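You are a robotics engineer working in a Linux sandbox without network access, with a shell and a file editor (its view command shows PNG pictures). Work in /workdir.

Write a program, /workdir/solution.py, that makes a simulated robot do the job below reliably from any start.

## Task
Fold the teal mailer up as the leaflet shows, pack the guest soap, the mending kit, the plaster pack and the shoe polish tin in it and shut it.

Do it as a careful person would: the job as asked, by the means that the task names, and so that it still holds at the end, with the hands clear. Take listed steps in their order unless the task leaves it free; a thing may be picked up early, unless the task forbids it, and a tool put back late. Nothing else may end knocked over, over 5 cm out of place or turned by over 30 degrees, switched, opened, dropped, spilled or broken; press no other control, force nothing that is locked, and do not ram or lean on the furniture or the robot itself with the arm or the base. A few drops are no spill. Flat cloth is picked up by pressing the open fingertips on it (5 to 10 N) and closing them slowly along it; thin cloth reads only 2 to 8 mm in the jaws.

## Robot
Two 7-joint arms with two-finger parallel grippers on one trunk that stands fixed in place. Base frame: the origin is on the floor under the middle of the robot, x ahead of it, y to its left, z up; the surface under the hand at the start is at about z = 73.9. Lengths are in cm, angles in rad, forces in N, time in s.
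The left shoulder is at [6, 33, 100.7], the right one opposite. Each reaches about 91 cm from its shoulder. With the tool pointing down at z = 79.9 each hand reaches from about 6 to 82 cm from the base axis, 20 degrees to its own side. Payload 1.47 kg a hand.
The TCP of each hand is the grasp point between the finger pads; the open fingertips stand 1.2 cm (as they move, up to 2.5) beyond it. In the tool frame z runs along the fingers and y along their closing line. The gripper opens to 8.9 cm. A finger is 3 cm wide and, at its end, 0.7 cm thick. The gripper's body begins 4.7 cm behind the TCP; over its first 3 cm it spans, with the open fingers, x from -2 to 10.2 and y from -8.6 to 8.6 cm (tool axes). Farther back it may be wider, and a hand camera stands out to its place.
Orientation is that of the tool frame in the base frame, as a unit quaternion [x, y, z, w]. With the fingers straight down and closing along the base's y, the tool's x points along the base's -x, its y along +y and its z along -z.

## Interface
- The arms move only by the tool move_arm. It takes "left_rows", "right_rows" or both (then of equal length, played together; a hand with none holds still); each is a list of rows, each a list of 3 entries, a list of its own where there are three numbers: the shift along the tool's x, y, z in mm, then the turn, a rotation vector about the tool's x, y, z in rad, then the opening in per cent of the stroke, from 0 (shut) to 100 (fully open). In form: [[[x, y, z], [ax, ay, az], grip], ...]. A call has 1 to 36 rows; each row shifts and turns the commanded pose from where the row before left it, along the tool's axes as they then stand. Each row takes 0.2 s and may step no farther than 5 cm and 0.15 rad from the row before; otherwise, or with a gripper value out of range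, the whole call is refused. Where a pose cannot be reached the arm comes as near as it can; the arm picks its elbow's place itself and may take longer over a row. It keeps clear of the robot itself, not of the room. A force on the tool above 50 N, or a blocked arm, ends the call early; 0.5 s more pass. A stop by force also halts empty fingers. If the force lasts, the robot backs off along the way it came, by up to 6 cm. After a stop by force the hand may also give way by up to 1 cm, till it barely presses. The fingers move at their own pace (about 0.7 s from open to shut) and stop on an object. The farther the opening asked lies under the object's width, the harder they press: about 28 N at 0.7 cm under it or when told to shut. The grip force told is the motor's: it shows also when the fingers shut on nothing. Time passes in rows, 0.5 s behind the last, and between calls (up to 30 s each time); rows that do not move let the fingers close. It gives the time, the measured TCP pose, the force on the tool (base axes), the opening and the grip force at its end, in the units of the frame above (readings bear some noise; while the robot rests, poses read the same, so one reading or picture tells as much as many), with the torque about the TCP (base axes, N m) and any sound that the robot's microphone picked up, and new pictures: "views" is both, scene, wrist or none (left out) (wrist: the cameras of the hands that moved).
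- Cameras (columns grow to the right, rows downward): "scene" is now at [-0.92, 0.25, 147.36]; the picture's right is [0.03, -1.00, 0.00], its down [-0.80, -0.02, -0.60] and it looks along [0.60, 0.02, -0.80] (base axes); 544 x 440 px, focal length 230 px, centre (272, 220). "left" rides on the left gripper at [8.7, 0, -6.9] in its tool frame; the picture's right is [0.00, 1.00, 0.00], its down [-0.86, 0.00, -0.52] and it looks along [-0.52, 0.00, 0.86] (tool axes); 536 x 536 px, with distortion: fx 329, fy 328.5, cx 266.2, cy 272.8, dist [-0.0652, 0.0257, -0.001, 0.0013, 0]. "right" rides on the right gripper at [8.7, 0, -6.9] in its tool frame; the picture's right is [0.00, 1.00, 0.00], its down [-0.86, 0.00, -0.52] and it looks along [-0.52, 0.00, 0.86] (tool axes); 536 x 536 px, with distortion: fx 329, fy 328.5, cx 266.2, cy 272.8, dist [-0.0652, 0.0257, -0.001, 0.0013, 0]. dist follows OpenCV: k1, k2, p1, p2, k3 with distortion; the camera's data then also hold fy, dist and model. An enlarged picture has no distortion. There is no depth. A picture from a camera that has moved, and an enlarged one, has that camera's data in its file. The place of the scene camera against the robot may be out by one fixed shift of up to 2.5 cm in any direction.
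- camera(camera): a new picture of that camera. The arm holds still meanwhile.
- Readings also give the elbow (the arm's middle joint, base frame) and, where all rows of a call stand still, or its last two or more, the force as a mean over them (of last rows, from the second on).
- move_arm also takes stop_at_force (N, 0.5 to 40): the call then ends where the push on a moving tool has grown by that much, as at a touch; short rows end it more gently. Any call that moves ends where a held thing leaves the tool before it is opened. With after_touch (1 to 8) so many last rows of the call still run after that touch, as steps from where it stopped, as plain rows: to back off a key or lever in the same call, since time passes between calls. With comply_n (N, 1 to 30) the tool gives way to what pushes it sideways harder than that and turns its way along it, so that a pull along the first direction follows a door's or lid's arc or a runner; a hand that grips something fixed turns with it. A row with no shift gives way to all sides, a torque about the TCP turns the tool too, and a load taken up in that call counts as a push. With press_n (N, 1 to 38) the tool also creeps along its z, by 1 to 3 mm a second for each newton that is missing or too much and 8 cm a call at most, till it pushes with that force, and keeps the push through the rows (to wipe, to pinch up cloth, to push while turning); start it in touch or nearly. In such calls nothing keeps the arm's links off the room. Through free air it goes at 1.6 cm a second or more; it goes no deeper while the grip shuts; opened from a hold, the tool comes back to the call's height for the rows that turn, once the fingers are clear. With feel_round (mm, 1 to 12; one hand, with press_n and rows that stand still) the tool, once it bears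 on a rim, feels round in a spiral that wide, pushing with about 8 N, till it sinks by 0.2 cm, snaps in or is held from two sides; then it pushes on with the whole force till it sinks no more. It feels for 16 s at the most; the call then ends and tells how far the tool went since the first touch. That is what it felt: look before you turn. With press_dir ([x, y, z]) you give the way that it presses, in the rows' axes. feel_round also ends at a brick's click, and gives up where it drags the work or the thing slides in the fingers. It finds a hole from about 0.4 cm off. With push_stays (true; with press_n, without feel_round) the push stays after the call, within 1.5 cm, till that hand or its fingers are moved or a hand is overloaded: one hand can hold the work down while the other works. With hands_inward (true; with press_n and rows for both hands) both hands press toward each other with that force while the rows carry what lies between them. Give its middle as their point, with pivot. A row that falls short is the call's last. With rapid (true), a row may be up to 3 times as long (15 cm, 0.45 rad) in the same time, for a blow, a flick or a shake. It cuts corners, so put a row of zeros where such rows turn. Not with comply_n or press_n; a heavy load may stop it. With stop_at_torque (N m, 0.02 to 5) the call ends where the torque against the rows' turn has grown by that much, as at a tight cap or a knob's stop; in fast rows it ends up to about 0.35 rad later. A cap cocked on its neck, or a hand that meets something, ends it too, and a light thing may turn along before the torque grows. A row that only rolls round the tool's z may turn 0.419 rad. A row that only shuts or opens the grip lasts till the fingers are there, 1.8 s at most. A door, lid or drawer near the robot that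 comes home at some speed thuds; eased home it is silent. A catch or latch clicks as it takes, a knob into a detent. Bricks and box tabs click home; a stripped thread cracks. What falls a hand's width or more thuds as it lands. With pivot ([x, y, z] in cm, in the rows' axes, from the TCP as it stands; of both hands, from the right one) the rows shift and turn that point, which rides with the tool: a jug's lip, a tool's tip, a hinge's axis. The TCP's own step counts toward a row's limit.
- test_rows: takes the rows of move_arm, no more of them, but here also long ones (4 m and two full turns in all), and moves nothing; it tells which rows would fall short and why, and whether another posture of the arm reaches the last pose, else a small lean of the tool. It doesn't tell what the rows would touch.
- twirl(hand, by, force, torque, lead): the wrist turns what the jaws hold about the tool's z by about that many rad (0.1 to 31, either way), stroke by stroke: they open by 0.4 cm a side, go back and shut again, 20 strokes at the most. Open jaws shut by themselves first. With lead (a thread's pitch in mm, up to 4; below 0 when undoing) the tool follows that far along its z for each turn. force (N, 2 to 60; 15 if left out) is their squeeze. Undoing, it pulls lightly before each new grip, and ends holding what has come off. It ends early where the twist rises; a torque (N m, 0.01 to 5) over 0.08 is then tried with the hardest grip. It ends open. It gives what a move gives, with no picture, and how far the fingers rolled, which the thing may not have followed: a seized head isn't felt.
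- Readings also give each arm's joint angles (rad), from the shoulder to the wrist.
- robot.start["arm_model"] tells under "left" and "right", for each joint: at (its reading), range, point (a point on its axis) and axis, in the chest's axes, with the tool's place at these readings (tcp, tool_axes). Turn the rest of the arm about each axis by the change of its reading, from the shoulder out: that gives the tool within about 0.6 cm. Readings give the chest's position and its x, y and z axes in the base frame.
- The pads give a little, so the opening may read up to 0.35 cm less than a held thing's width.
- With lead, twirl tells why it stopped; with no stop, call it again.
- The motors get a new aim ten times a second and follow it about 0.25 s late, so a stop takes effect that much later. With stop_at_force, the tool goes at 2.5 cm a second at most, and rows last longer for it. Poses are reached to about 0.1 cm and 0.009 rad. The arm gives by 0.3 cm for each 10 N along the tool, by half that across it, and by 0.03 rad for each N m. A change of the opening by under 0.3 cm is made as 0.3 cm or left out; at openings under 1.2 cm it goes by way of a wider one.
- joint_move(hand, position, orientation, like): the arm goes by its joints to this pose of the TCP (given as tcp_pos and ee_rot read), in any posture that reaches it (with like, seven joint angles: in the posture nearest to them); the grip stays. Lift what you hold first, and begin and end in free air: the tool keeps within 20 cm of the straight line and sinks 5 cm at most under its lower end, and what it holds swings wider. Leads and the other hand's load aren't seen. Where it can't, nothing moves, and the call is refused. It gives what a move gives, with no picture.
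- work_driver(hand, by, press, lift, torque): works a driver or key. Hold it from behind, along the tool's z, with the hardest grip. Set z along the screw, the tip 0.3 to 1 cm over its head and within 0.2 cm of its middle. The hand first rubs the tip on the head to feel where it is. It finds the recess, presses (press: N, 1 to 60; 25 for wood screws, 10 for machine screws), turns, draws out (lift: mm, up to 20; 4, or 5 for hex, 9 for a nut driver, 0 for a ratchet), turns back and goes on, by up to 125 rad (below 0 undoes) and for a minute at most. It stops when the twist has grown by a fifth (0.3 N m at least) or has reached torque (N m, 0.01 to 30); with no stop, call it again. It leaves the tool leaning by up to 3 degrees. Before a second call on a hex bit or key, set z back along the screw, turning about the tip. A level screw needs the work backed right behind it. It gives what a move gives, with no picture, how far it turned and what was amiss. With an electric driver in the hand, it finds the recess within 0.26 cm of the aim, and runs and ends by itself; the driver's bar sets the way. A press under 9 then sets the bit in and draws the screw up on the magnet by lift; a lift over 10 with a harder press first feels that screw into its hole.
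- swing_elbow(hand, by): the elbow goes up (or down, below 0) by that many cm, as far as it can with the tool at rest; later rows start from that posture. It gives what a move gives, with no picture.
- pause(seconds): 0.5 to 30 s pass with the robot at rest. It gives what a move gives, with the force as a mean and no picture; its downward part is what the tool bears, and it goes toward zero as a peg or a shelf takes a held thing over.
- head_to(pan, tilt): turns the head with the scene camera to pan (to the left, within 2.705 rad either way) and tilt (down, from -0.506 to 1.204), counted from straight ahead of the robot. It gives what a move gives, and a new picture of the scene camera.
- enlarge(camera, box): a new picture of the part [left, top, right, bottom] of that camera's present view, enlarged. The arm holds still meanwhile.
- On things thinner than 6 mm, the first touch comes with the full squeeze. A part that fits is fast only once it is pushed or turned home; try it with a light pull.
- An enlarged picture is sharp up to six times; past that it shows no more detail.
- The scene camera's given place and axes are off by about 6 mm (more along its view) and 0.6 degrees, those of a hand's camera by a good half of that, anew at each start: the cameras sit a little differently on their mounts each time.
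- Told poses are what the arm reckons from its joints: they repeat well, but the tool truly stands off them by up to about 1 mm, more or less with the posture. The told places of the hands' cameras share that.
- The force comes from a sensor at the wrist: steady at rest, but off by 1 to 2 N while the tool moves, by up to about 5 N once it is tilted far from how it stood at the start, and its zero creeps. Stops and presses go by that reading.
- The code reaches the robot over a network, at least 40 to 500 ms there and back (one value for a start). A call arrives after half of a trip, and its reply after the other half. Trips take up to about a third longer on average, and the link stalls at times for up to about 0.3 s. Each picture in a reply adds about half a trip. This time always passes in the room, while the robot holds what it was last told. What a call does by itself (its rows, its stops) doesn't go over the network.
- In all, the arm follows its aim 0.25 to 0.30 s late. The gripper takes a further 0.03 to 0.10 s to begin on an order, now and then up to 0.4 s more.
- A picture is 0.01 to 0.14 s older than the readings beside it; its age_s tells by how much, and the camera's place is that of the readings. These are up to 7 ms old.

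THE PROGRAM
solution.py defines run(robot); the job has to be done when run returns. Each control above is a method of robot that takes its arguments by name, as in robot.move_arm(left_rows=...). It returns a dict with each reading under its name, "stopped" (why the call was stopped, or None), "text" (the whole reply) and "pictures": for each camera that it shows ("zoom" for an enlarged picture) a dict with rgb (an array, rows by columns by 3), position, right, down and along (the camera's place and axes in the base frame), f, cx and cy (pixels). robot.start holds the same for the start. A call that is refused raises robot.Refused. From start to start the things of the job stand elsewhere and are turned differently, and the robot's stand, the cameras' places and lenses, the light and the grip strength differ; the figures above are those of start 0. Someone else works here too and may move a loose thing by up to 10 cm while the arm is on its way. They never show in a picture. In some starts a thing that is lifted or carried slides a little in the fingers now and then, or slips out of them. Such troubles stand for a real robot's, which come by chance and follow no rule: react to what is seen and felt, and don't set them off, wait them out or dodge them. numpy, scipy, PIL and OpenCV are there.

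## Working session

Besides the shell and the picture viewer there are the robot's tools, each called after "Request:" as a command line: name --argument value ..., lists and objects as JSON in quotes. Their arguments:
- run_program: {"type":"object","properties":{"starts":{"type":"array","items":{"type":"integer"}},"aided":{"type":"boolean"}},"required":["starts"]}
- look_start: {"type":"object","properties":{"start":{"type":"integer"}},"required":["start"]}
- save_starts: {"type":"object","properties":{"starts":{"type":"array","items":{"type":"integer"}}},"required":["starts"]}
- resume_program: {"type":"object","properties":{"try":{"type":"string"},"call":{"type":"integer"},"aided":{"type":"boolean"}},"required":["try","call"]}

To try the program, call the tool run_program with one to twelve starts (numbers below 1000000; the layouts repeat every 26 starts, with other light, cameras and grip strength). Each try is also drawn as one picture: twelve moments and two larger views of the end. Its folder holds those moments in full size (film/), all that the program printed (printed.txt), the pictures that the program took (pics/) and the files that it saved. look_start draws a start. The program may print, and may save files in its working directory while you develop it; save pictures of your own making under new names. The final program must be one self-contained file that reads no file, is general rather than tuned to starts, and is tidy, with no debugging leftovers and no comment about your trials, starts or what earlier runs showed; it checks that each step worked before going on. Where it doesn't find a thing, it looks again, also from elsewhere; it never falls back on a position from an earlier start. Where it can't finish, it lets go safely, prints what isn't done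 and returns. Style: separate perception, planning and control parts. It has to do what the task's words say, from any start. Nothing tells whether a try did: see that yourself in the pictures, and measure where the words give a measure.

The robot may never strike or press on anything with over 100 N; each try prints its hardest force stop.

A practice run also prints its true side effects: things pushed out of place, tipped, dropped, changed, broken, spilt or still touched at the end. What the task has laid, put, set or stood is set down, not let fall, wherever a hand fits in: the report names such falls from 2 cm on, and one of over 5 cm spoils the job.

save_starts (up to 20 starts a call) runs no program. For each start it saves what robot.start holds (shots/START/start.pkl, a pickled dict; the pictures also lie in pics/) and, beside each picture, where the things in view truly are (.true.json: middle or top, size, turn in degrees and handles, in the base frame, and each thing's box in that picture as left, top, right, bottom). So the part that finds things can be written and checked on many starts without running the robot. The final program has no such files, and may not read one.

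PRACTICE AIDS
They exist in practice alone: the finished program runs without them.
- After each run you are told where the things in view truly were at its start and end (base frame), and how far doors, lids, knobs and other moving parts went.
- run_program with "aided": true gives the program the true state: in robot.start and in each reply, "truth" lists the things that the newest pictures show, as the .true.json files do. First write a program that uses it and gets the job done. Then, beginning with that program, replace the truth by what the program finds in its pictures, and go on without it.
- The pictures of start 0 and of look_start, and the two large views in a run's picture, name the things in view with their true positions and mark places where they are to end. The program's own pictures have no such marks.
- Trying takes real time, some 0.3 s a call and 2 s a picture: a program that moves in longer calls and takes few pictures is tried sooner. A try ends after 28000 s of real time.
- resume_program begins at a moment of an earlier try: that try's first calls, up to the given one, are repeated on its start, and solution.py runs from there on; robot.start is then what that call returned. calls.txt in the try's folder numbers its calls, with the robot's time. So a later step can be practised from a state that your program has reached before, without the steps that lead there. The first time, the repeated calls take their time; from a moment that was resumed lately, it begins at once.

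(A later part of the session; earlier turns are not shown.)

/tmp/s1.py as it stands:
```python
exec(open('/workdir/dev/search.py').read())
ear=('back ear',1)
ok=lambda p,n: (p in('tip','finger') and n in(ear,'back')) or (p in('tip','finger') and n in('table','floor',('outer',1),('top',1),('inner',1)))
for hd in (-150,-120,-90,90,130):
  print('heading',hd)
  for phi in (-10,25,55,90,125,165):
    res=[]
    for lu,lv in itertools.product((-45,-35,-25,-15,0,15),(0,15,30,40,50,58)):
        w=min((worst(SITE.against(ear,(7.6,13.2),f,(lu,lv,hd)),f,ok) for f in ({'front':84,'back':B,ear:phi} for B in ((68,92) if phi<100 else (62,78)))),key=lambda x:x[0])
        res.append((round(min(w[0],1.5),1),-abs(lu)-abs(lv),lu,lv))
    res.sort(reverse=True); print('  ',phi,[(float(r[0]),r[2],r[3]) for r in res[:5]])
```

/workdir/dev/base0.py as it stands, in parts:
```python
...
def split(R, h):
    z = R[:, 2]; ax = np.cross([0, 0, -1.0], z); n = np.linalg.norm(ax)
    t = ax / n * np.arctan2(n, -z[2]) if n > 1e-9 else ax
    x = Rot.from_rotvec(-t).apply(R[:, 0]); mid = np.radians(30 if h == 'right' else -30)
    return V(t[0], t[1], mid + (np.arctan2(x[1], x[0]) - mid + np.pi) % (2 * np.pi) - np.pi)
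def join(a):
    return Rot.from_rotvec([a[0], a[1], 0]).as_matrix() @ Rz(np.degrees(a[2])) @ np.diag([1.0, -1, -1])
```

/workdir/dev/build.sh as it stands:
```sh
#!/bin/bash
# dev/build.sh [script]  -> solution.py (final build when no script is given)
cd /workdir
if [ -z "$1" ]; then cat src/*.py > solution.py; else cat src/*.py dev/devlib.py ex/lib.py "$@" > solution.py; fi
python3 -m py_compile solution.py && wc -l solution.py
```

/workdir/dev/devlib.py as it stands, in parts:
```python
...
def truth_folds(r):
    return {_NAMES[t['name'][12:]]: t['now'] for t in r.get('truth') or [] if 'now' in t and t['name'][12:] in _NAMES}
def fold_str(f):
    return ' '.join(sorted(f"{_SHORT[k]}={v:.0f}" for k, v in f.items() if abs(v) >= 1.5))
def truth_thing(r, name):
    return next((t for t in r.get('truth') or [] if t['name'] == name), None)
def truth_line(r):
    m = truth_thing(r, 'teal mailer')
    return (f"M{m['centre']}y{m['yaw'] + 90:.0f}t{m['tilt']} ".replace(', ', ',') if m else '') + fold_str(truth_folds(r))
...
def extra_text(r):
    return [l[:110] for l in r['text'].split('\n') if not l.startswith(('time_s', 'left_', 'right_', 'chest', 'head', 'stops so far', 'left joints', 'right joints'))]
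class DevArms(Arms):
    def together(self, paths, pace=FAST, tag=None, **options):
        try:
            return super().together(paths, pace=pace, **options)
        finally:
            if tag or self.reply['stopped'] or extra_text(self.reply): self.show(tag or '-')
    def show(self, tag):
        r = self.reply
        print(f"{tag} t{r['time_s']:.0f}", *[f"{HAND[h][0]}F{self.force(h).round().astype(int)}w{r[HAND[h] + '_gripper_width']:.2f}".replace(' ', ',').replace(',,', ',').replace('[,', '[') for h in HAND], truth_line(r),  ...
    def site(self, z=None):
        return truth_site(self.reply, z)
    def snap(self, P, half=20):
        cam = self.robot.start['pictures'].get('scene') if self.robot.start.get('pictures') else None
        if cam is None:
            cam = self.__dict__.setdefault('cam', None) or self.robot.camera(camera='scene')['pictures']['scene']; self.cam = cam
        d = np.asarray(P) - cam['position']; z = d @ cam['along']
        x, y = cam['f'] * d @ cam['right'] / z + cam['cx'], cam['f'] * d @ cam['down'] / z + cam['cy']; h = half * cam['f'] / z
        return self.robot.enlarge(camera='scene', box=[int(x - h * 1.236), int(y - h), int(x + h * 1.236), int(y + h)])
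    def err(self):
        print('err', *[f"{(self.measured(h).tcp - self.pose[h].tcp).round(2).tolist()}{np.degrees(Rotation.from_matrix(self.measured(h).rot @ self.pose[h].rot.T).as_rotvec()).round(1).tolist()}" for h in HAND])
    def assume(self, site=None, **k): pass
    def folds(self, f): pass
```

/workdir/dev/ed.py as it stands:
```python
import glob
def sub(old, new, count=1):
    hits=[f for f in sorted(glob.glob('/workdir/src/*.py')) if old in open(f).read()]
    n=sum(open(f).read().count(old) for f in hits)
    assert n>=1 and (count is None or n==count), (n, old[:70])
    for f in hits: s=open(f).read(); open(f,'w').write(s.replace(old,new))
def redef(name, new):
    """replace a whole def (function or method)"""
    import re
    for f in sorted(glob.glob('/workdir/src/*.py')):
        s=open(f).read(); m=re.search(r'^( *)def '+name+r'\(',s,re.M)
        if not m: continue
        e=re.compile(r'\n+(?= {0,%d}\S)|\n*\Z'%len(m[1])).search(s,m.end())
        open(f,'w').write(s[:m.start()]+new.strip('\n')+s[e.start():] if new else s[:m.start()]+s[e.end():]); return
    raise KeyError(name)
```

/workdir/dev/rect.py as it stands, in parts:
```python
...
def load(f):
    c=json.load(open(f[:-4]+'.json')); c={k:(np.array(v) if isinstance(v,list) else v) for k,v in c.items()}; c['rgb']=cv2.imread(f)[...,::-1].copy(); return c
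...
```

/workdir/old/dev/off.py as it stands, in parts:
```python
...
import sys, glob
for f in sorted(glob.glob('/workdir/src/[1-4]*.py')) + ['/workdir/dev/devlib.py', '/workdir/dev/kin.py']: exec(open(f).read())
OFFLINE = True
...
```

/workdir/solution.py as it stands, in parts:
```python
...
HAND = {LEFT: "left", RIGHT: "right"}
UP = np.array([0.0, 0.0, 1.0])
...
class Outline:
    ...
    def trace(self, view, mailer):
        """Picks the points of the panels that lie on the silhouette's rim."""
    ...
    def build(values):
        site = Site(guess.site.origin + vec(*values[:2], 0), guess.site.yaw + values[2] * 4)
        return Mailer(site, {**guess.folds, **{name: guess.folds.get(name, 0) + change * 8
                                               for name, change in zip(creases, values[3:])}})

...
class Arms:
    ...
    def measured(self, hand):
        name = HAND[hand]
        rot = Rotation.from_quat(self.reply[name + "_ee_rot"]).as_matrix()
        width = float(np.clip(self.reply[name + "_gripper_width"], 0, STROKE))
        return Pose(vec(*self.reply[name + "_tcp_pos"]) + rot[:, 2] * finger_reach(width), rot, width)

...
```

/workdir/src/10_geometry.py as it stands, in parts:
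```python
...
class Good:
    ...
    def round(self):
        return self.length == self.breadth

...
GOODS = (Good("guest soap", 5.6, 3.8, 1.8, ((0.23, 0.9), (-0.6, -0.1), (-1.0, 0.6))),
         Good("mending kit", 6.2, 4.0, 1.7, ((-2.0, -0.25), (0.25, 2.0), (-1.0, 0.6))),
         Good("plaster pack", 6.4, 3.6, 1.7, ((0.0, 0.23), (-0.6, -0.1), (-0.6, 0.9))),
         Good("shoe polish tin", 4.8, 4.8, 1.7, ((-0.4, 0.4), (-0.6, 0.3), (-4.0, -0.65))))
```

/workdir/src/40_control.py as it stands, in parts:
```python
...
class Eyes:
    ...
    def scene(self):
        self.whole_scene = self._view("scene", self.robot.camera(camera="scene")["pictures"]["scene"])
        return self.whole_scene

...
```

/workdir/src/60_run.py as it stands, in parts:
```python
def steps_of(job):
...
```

```bash
cd /workdir && rm -f ex/e*.py ex/k.py ex/lib.py ex/s1.py && python3 - <<'EOF'
s=open('/workdir/dev/devlib.py').read()
s=s[:s.index('class DevArms')]+'''import sys as _sys, base64 as _b64, zlib as _zlib, traceback as _tb, dataclasses as _dc
def plain(x):
    if _dc.is_dataclass(x): return ('@', type(x).__name__, [plain(getattr(x, f.name)) for f in _dc.fields(x)])
    if isinstance(x, dict): return ('@', 'dict', [(plain(k), plain(v)) for k, v in x.items()])
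    return x
def unplain(x):
    if isinstance(x, tuple) and len(x) == 3 and isinstance(x[0], str) and x[0] == '@':
        return {unplain(k): unplain(v) for k, v in x[2]} if x[1] == 'dict' else globals()[x[1]](*map(unplain, x[2]))
    return x
class Spy:
    """counts calls, writes trace.txt and the data of each picture"""
    def __init__(s, robot): s.r = robot; s.start = robot.start; s.Refused = robot.Refused; s.n = 0; s.out = open('trace.txt', 'w'); s.pics = []; s.job = None; s.step = 0; s.last = robot.start; s.known = {}
    def __getattr__(s, name):
        def call(**k):
            where = [f'{f.name}:{f.lineno}' for f in _tb.extract_stack() if hasattr(Job, f.name)]
            r = getattr(s.r, name)(**k); s.n += 1; s.last = r; s.known.update(truth_folds(r))
            line = f"{s.n} s{s.step} {name[:4]} {where[-1] if where else ''} t{r.get('time_s', 0):.0f} "
            if 'left_force' in r and name not in ('camera', 'enlarge'):
                line += ' '.join(f"{n[0]}F{','.join(f'{x:.0f}' for x in r[n + '_force'])}w{r[n + '_gripper_width']:.2f}" for n in ('left', 'right')).replace('-0,', '0,').replace('-0w', '0w') + ' '
            line += truth_line(r) + ' ' + ' '.join(extra_text(r) if name not in ('camera', 'enlarge') else [])
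            if 'left_force' in r: line += ' ## ' + ' '.join(str(np.round(r[n + '_joint angles'], 1).tolist()) + str(r[n + '_tcp_pos']) + f"g{r[n + '_grip_force']:.0f}" for n in ('left', 'right')).replace(', ', ',')
            line += ' ## ' + ' '.join(f"{g.name[:2]}{t['centre']}y{t['yaw']:.0f}t{t['tilt']}".replace(', ', ',') for g in GOODS for t in [truth_thing(r, g.name)] if t)
            s.out.write(line + '\\n'); s.out.flush()
            for cam, p in (r.get('pictures') or {}).items():
                j = s.job
                s.pics.append(dict(call=s.n, step=s.step, where=where, camera='scene' if cam == 'zoom' else cam, hands=plain({h: j.arms.measured(h) for h in HAND}), errors=dict(j.eyes.errors), wood=dict(j.eyes.wood), mailer=plain(j.mailer), truth=r.get('truth'), known=dict(s.known)))
            return r
        return call
def job_state(job):
    return plain({'job': {k: v for k, v in vars(job).items() if k not in ('arms', 'eyes')}, 'eyes': {'errors': job.eyes.errors, 'wood': job.eyes.wood}})
RESUME = None; LAST = 99; AFTER = None
def run(robot):
    spy = Spy(robot); job = spy.job = Job(spy); first = 0; states = {}
    if RESUME:
        first, spy.n, st = _pickle.loads(_zlib.decompress(_b64.b64decode(RESUME))); st = unplain(st)
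        vars(job).update(st['job']); vars(job.eyes).update(st['eyes']); job.eyes.scene()
    try:
        for i, (name, step) in enumerate(steps_of(job)):
            if i < first: continue
            spy.step = i; states[i] = (i, spy.n, job_state(job))
            if i > LAST: break
            ok = job.attempt(step) if hasattr(job, 'attempt') else step() or True
            m = job.mailer
            if m: spy.out.write(f"== {i} {name}: {m.site.origin[:2]} y{m.site.yaw:.1f} {fold_str({k: v for k, v in m.folds.items() if v != 90 and v != 88})} | {truth_line(spy.last)}\\n")
            if AFTER: AFTER(job, i)
            if not ok: print('GAVE UP', i, name); break
        else: print('finished')
    except Setback as e: print('SETBACK', spy.step, e)
    finally: _pickle.dump((states, spy.pics), open('dev.pkl', 'wb')); spy.out.flush()
'''
open('/workdir/dev/devlib.py','w').write(s)
EOF
cat > dev/build.py <<'EOF'
"""python3 dev/build.py final | dev [last=N] [from=RUNDIR:STEP] [ex=file]"""
import sys,glob,pickle,zlib,base64,py_compile
o=dict(a.split('=') for a in sys.argv[2:]); s=''.join(open(f).read() for f in sorted(glob.glob('/workdir/src/*.py')))
if sys.argv[1]=='dev':
    s+=open('/workdir/dev/devlib.py').read()
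    if 'last' in o: s+=f"LAST = {o['last']}\n"
    if 'from' in o:
        d,k=o['from'].split(':'); st=pickle.load(open(f'/workdir/runs/{d}/dev.pkl','rb'))[0][int(k)]
        s+=f"RESUME = {base64.b64encode(zlib.compress(pickle.dumps(st)))!r}\n"; print('resume',d,'call',st[1])
    if 'ex' in o: s+=open(o['ex']).read()
open('/workdir/solution.py','w').write(s); py_compile.compile('/workdir/solution.py',doraise=True); print(s.count('\n'),'lines')
EOF
rm dev/build.sh
cat > dev/tr.sh <<'EOF'
#!/bin/bash
# dev/tr.sh RUN 'step regex' [field 1=forces+folds 2=joints 3=goods]
f=$(ls -d /workdir/runs/$1*/ | head -1)trace.txt
if [ -z "$2" ]; then grep '^==' $f | cut -c4-190; else grep -E "^[0-9]+ s($2) " $f | awk -F' ## ' -v k=${3:-1} '{ if (k==1) print substr($1,1,190); else { split($1,a," "); print a[1],a[4],$k } }'; fi
EOF
chmod +x dev/tr.sh
python3 dev/build.py dev
```

```text
1545 lines
```

Request:
run_program --starts '[1,2,3]' --aided true

```text
start 1: the program ran to its end; ended at 70 s after 46 calls; force stops 0; side effects: none; picture: runs/033_start1/film.png
truly, at the start (base frame, cm): teal mailer middle [59.8, 0.6, 74.0], turned -113.0 degrees; guest soap middle [62.6, 37.7, 74.8], turned -55.0 degrees; teal mailer inside top [60.2, 0.5, 74.2], turned -113.0 degrees; mending kit middle [82.1, 18.9, 74.7], turned 149.0 degrees; plaster pack middle [67.3, -32.3, 74.7], turned -25.0 degrees; shoe polish tin middle [51.6, -26.3, 74.7], turned 16.0 degrees; teal mailer left front ear middle [56.6, 14.5, 74.0], turned to -0.0 degrees (shut 90.0, open 0.0); teal mailer front wall middle [52.0, 3.9, 74.0], turned to 0.0 degrees (shut 90.0, open 0.0); teal mailer left outer wall middle [64.6, 12.3, 74.0], turned to -0.0 degrees (shut 90.0, open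 0.0); teal mailer left wall top middle [65.9, 15.4, 74.0], turned to 0.0 degrees (shut 90.0, open 0.0); teal mailer left inner wall middle [67.2, 18.5, 74.0], turned to 0.0 degrees (shut 90.0, open 0.0); teal mailer right inner wall middle [52.4, -17.3, 74.0], turned to 0.0 degrees (shut 90.0, open 0.0); teal mailer right wall top middle [53.6, -14.2, 74.0], turned to 0.0 degrees (shut 90.0, open 0.0); teal mailer right front ear middle [47.7, -6.9, 74.0], turned to -0.0 degrees (shut 90.0, open 0.0); teal mailer right outer wall middle [54.9, -11.1, 74.0], turned to -0.0 degrees (shut 90.0, open 0.0); teal mailer left back ear middle [71.9, 8.2, 74.0], turned to 0.0 degrees (shut 90.0, open 0.0)
truly, at the end (base frame, cm): teal mailer middle [59.8, 0.6, 74.0], turned -113.0 degrees; guest soap middle [62.6, 37.7, 74.8], turned -55.0 degrees; teal mailer inside top [60.2, 0.5, 74.2], turned -113.0 degrees; mending kit middle [82.1, 18.9, 74.7], turned 149.0 degrees; plaster pack middle [67.3, -32.3, 74.7], turned -25.0 degrees; shoe polish tin middle [51.6, -26.3, 74.7], turned 16.0 degrees; teal mailer right inner wall middle [52.4, -17.3, 74.0], turned to -0.0 degrees (shut 90.0, open 0.0); teal mailer right wall top middle [53.6, -14.2, 74.0], turned to -0.0 degrees (shut 90.0, open 0.0); teal mailer right outer wall middle [54.9, -11.1, 74.0], turned to 0.0 degrees (shut 90.0, open 0.0); teal mailer right back ear middle [63.0, -13.3, 74.0], turned to 0.0 degrees (shut 90.0, open 0.0); teal mailer right front ear middle [47.7, -6.9, 74.0], turned to 0.0 degrees (shut 90.0, open 0.0); teal mailer right lid wing middle [71.2, -15.7, 74.0], turned to 0.0 degrees (shut 90.0, open 0.0); teal mailer back wall middle [67.6, -2.6, 74.0], turned to -0.0 degrees (shut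 90.0, open 0.0); teal mailer front wall middle [52.0, 3.9, 74.0], turned to 0.0 degrees (shut 90.0, open 0.0); teal mailer lid middle [75.3, -5.8, 74.0], turned to -0.0 degrees (shut 90.0, open 0.0); teal mailer tuck flap middle [82.6, -8.8, 74.0], turned to -0.0 degrees (shut 90.0, open 0.0)
truly, parts that move: teal mailer left front ear turns from 90 (shut) to 0 (open) degrees: -0 at the start, -0 to -0 on the way, 0 at the end; teal mailer front wall turns from 90 (shut) to 0 (open) degrees: 0 at the start, 0 to 0 on the way, 0 at the end; teal mailer left outer wall turns from 90 (shut) to 0 (open) degrees: -0 at the start, -0 to -0 on the way, 0 at the end; teal mailer left wall top turns from 90 (shut) to 0 (open) degrees: 0 at the start, 0 to 0 on the way, -0 at the end; teal mailer left inner wall turns from 90 (shut) to 0 (open) degrees: 0 at the start, 0 to 0 on the way, -0 at the end; teal mailer right inner wall turns from 90 (shut) to 0 (open) degrees: 0 at the start, 0 to 0 on the way, -0 at the end; teal mailer right wall top turns from 90 (shut) to 0 (open) degrees: 0 at the start, 0 to 0 on the way, -0 at the end; teal mailer right front ear turns from 90 (shut) to 0 (open) degrees: -0 at the start, -0 to -0 on the way, 0 at the end
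SETBACK 1 the shoe polish tin is not seen from the hand

start 2: the program ran to its end; ended at 304 s after 121 calls; force stops 0; side effects: none; picture: runs/033_start2/film.png
truly, at the start (base frame, cm): teal mailer middle [66.5, -2.9, 74.4], turned 99.0 degrees; guest soap middle [72.9, 18.5, 75.1], turned 80.0 degrees; teal mailer inside top [66.1, -3.0, 74.5], turned 99.0 degrees; mending kit middle [72.7, 34.7, 75.1], turned -115.0 degrees; plaster pack middle [64.3, -33.1, 75.1], turned -171.0 degrees; shoe polish tin middle [60.4, -40.6, 75.1], turned -49.0 degrees; teal mailer left lid wing middle [51.6, -16.0, 74.4], turned to 0.0 degrees (shut 90.0, open 0.0); teal mailer tuck flap middle [42.1, -6.7, 74.4], turned to -0.0 degrees (shut 90.0, open 0.0); teal mailer lid middle [49.9, -5.5, 74.4], turned to -0.0 degrees (shut 90.0, open 0.0); teal mailer left back ear middle [60.1, -15.7, 74.4], turned to 0.0 degrees (shut 90.0, open 0.0); teal mailer back wall middle [58.1, -4.2, 74.4], turned to -0.0 degrees (shut 90.0, open 0.0); teal mailer right lid wing middle [48.3, 5.1, 74.4], turned to 0.0 degrees (shut 90.0, open 0.0); teal mailer right back ear middle [56.5, 7.3, 74.4], turned to 0.0 degrees (shut 90.0, open 0.0); teal mailer left outer wall middle [68.4, -15.4, 74.4], turned to -0.0 degrees (shut 90.0, open 0.0); teal mailer left wall top middle [68.9, -18.8, 74.4], turned to 0.0 degrees (shut 90.0, open 0.0); teal mailer right inner wall middle [63.5, 16.2, 74.4], turned to 0.0 degrees (shut 90.0, open 0.0)
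truly, at the end (base frame, cm): teal mailer middle [53.7, 0.0, 74.4], turned -91.0 degrees; guest soap middle [60.8, 35.5, 75.1], turned 79.0 degrees; teal mailer inside top [54.1, 0.0, 74.5], turned -91.0 degrees; mending kit middle [72.7, 34.7, 75.1], turned -115.0 degrees; plaster pack middle [64.3, -33.1, 75.1], turned -171.0 degrees; shoe polish tin middle [60.4, -40.6, 75.1], turned -49.0 degrees; teal mailer left lid wing middle [67.7, 10.5, 81.9], turned to 0.2 degrees (shut 90.0, open 0.0); teal mailer left inner wall middle [53.9, 17.0, 80.8], turned to 1.4 degrees (shut 90.0, open 0.0); teal mailer left back ear middle [59.4, 9.2, 78.1], turned to 88.7 degrees (shut 90.0, open 0.0); teal mailer left wall top middle [53.9, 14.6, 78.5], turned to 1.3 degrees (shut 90.0, open 0.0); teal mailer left outer wall middle [53.9, 12.0, 76.3], turned to 39.8 degrees (shut 90.0, open 0.0); teal mailer tuck flap middle [74.0, -0.3, 86.3], turned to 1.3 degrees (shut 90.0, open 0.0); teal mailer lid middle [67.5, -0.2, 81.8], turned to -14.3 degrees (shut 90.0, open 0.0); teal mailer left front ear middle [50.1, 9.5, 77.7], turned to 86.4 degrees (shut 90.0, open 0.0); teal mailer back wall middle [61.1, -0.1, 76.7], turned to 48.1 degrees (shut 90.0, open 0.0); teal mailer front wall middle [47.6, 0.1, 77.3], turned to 78.1 degrees (shut 90.0, open 0.0)
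truly, parts that move: teal mailer left lid wing turns from 90 (shut) to 0 (open) degrees: 0 at the start, 0 to 0.2 on the way, 0.2 at the end; teal mailer tuck flap turns from 90 (shut) to 0 (open) degrees: -0 at the start, -0 to 1.4 on the way, 1.3 at the end; teal mailer lid turns from 90 (shut) to 0 (open) degrees: -0 at the start, -27.3 to 0.1 on the way, -14.3 at the end; teal mailer left back ear turns from 90 (shut) to 0 (open) degrees: 0 at the start, -1 to 172 on the way, 88.7 at the end; teal mailer back wall turns from 90 (shut) to 0 (open) degrees: -0 at the start, -0.4 to 72.1 on the way, 48.1 at the end; teal mailer right lid wing turns from 90 (shut) to 0 (open) degrees: 0 at the start, -5.5 to 22 on the way, 0.1 at the end; teal mailer right back ear turns from 90 (shut) to 0 (open) degrees: 0 at the start, -1 to 161.5 on the way, 82.7 at the end; teal mailer left outer wall turns from 90 (shut) to 0 (open) degrees: -0 at the start, -0.1 to 86.3 on the way, 39.8 at the end
SETBACK 7 an arm stopped short: out of reach

start 3: the program ran to its end; ended at 246 s after 102 calls; force stops 0; side effects: none; picture: runs/033_start3/film.png
truly, at the start (base frame, cm): teal mailer middle [55.9, -7.3, 74.2], turned -88.0 degrees; guest soap middle [53.7, 21.1, 75.0], turned -120.0 degrees; teal mailer inside top [56.3, -7.2, 74.4], turned -88.0 degrees; mending kit middle [80.1, 25.5, 74.9], turned 43.0 degrees; plaster pack middle [51.2, -49.0, 74.9], turned 21.0 degrees; shoe polish tin middle [60.1, -41.2, 74.9], turned -43.0 degrees; teal mailer right front ear middle [48.0, -19.1, 74.2], turned to -0.0 degrees (shut 90.0, open 0.0); teal mailer right inner wall middle [56.6, -26.6, 74.2], turned to 0.0 degrees (shut 90.0, open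 0.0); teal mailer right wall top middle [56.4, -23.3, 74.2], turned to 0.0 degrees (shut 90.0, open 0.0); teal mailer right outer wall middle [56.3, -19.9, 74.2], turned to -0.0 degrees (shut 90.0, open 0.0); teal mailer left front ear middle [47.2, 4.1, 74.2], turned to -0.0 degrees (shut 90.0, open 0.0); teal mailer left inner wall middle [55.3, 12.1, 74.2], turned to 0.0 degrees (shut 90.0, open 0.0); teal mailer front wall middle [47.5, -7.5, 74.2], turned to 0.0 degrees (shut 90.0, open 0.0); teal mailer left wall top middle [55.4, 8.8, 74.2], turned to 0.0 degrees (shut 90.0, open 0.0); teal mailer right back ear middle [64.6, -18.6, 74.2], turned to 0.0 degrees (shut 90.0, open 0.0); teal mailer left outer wall middle [55.5, 5.4, 74.2], turned to -0.0 degrees (shut 90.0, open 0.0)
truly, at the end (base frame, cm): teal mailer middle [52.5, 0.2, 74.2], turned -89.0 degrees; guest soap middle [66.6, 28.8, 75.0], turned -120.0 degrees; teal mailer inside top [52.9, 0.3, 74.4], turned -89.0 degrees; mending kit middle [80.1, 25.5, 74.9], turned 43.0 degrees; plaster pack middle [51.2, -49.0, 74.9], turned 21.0 degrees; shoe polish tin middle [60.1, -41.2, 74.9], turned -43.0 degrees; teal mailer left lid wing middle [65.5, 11.2, 82.4], turned to 0.0 degrees (shut 90.0, open 0.0); teal mailer left inner wall middle [52.2, 17.0, 80.8], turned to 1.4 degrees (shut 90.0, open 0.0); teal mailer left back ear middle [57.6, 9.8, 78.0], turned to 85.9 degrees (shut 90.0, open 0.0); teal mailer tuck flap middle [71.8, 0.6, 87.4], turned to -0.0 degrees (shut 90.0, open 0.0); teal mailer left wall top middle [52.2, 14.6, 78.5], turned to 1.3 degrees (shut 90.0, open 0.0); teal mailer lid middle [65.7, 0.5, 82.4], turned to -12.2 degrees (shut 90.0, open 0.0); teal mailer left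 outer wall middle [52.2, 12.1, 76.3], turned to 41.7 degrees (shut 90.0, open 0.0); teal mailer back wall middle [59.8, 0.4, 76.6], turned to 51.8 degrees (shut 90.0, open 0.0); teal mailer left front ear middle [48.7, 9.4, 77.5], turned to 89.4 degrees (shut 90.0, open 0.0); teal mailer right lid wing middle [65.9, -10.2, 82.4], turned to 0.6 degrees (shut 90.0, open 0.0)
truly, parts that move: teal mailer right front ear turns from 90 (shut) to 0 (open) degrees: -0 at the start, -31.6 to 170.1 on the way, 86.9 at the end; teal mailer right inner wall turns from 90 (shut) to 0 (open) degrees: 0 at the start, 0 to 0.1 on the way, 0.1 at the end; teal mailer right wall top turns from 90 (shut) to 0 (open) degrees: 0 at the start, 0 to 0.2 on the way, 0.2 at the end; teal mailer right outer wall turns from 90 (shut) to 0 (open) degrees: -0 at the start, -0 to 6.5 on the way, 0.6 at the end; teal mailer left front ear turns from 90 (shut) to 0 (open) degrees: -0 at the start, -31.6 to 172 on the way, 89.4 at the end; teal mailer left inner wall turns from 90 (shut) to 0 (open) degrees: 0 at the start, 0 to 6.9 on the way, 1.4 at the end; teal mailer front wall turns from 90 (shut) to 0 (open) degrees: 0 at the start, 0 to 148.6 on the way, 78.6 at the end; teal mailer left wall top turns from 90 (shut) to 0 (open) degrees: 0 at the start, 0 to 7.9 on the way, 1.3 at the end
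SETBACK 7 an arm stopped short: out of reach
```

```bash
cd /workdir && wc -l src/*.py dev/* 2>/dev/null
```

```text
   242 src/10_geometry.py
   235 src/20_perception.py
   113 src/25_table.py
   201 src/30_planning.py
   116 src/35_folding.py
   147 src/40_control.py
   402 src/50_job.py
    15 src/60_run.py
    75 dev/base0.py
    11 dev/build.py
    74 dev/devlib.py
    15 dev/ed.py
   116 dev/kin.py
    12 dev/mont.py
    73 dev/off.py
     9 dev/rect.py
    10 dev/search.py
    11 dev/t_cal.py
    21 dev/t_goods.py
    22 dev/tops.py
    18 dev/tp.py
     4 dev/tr.sh
  1942 total
```

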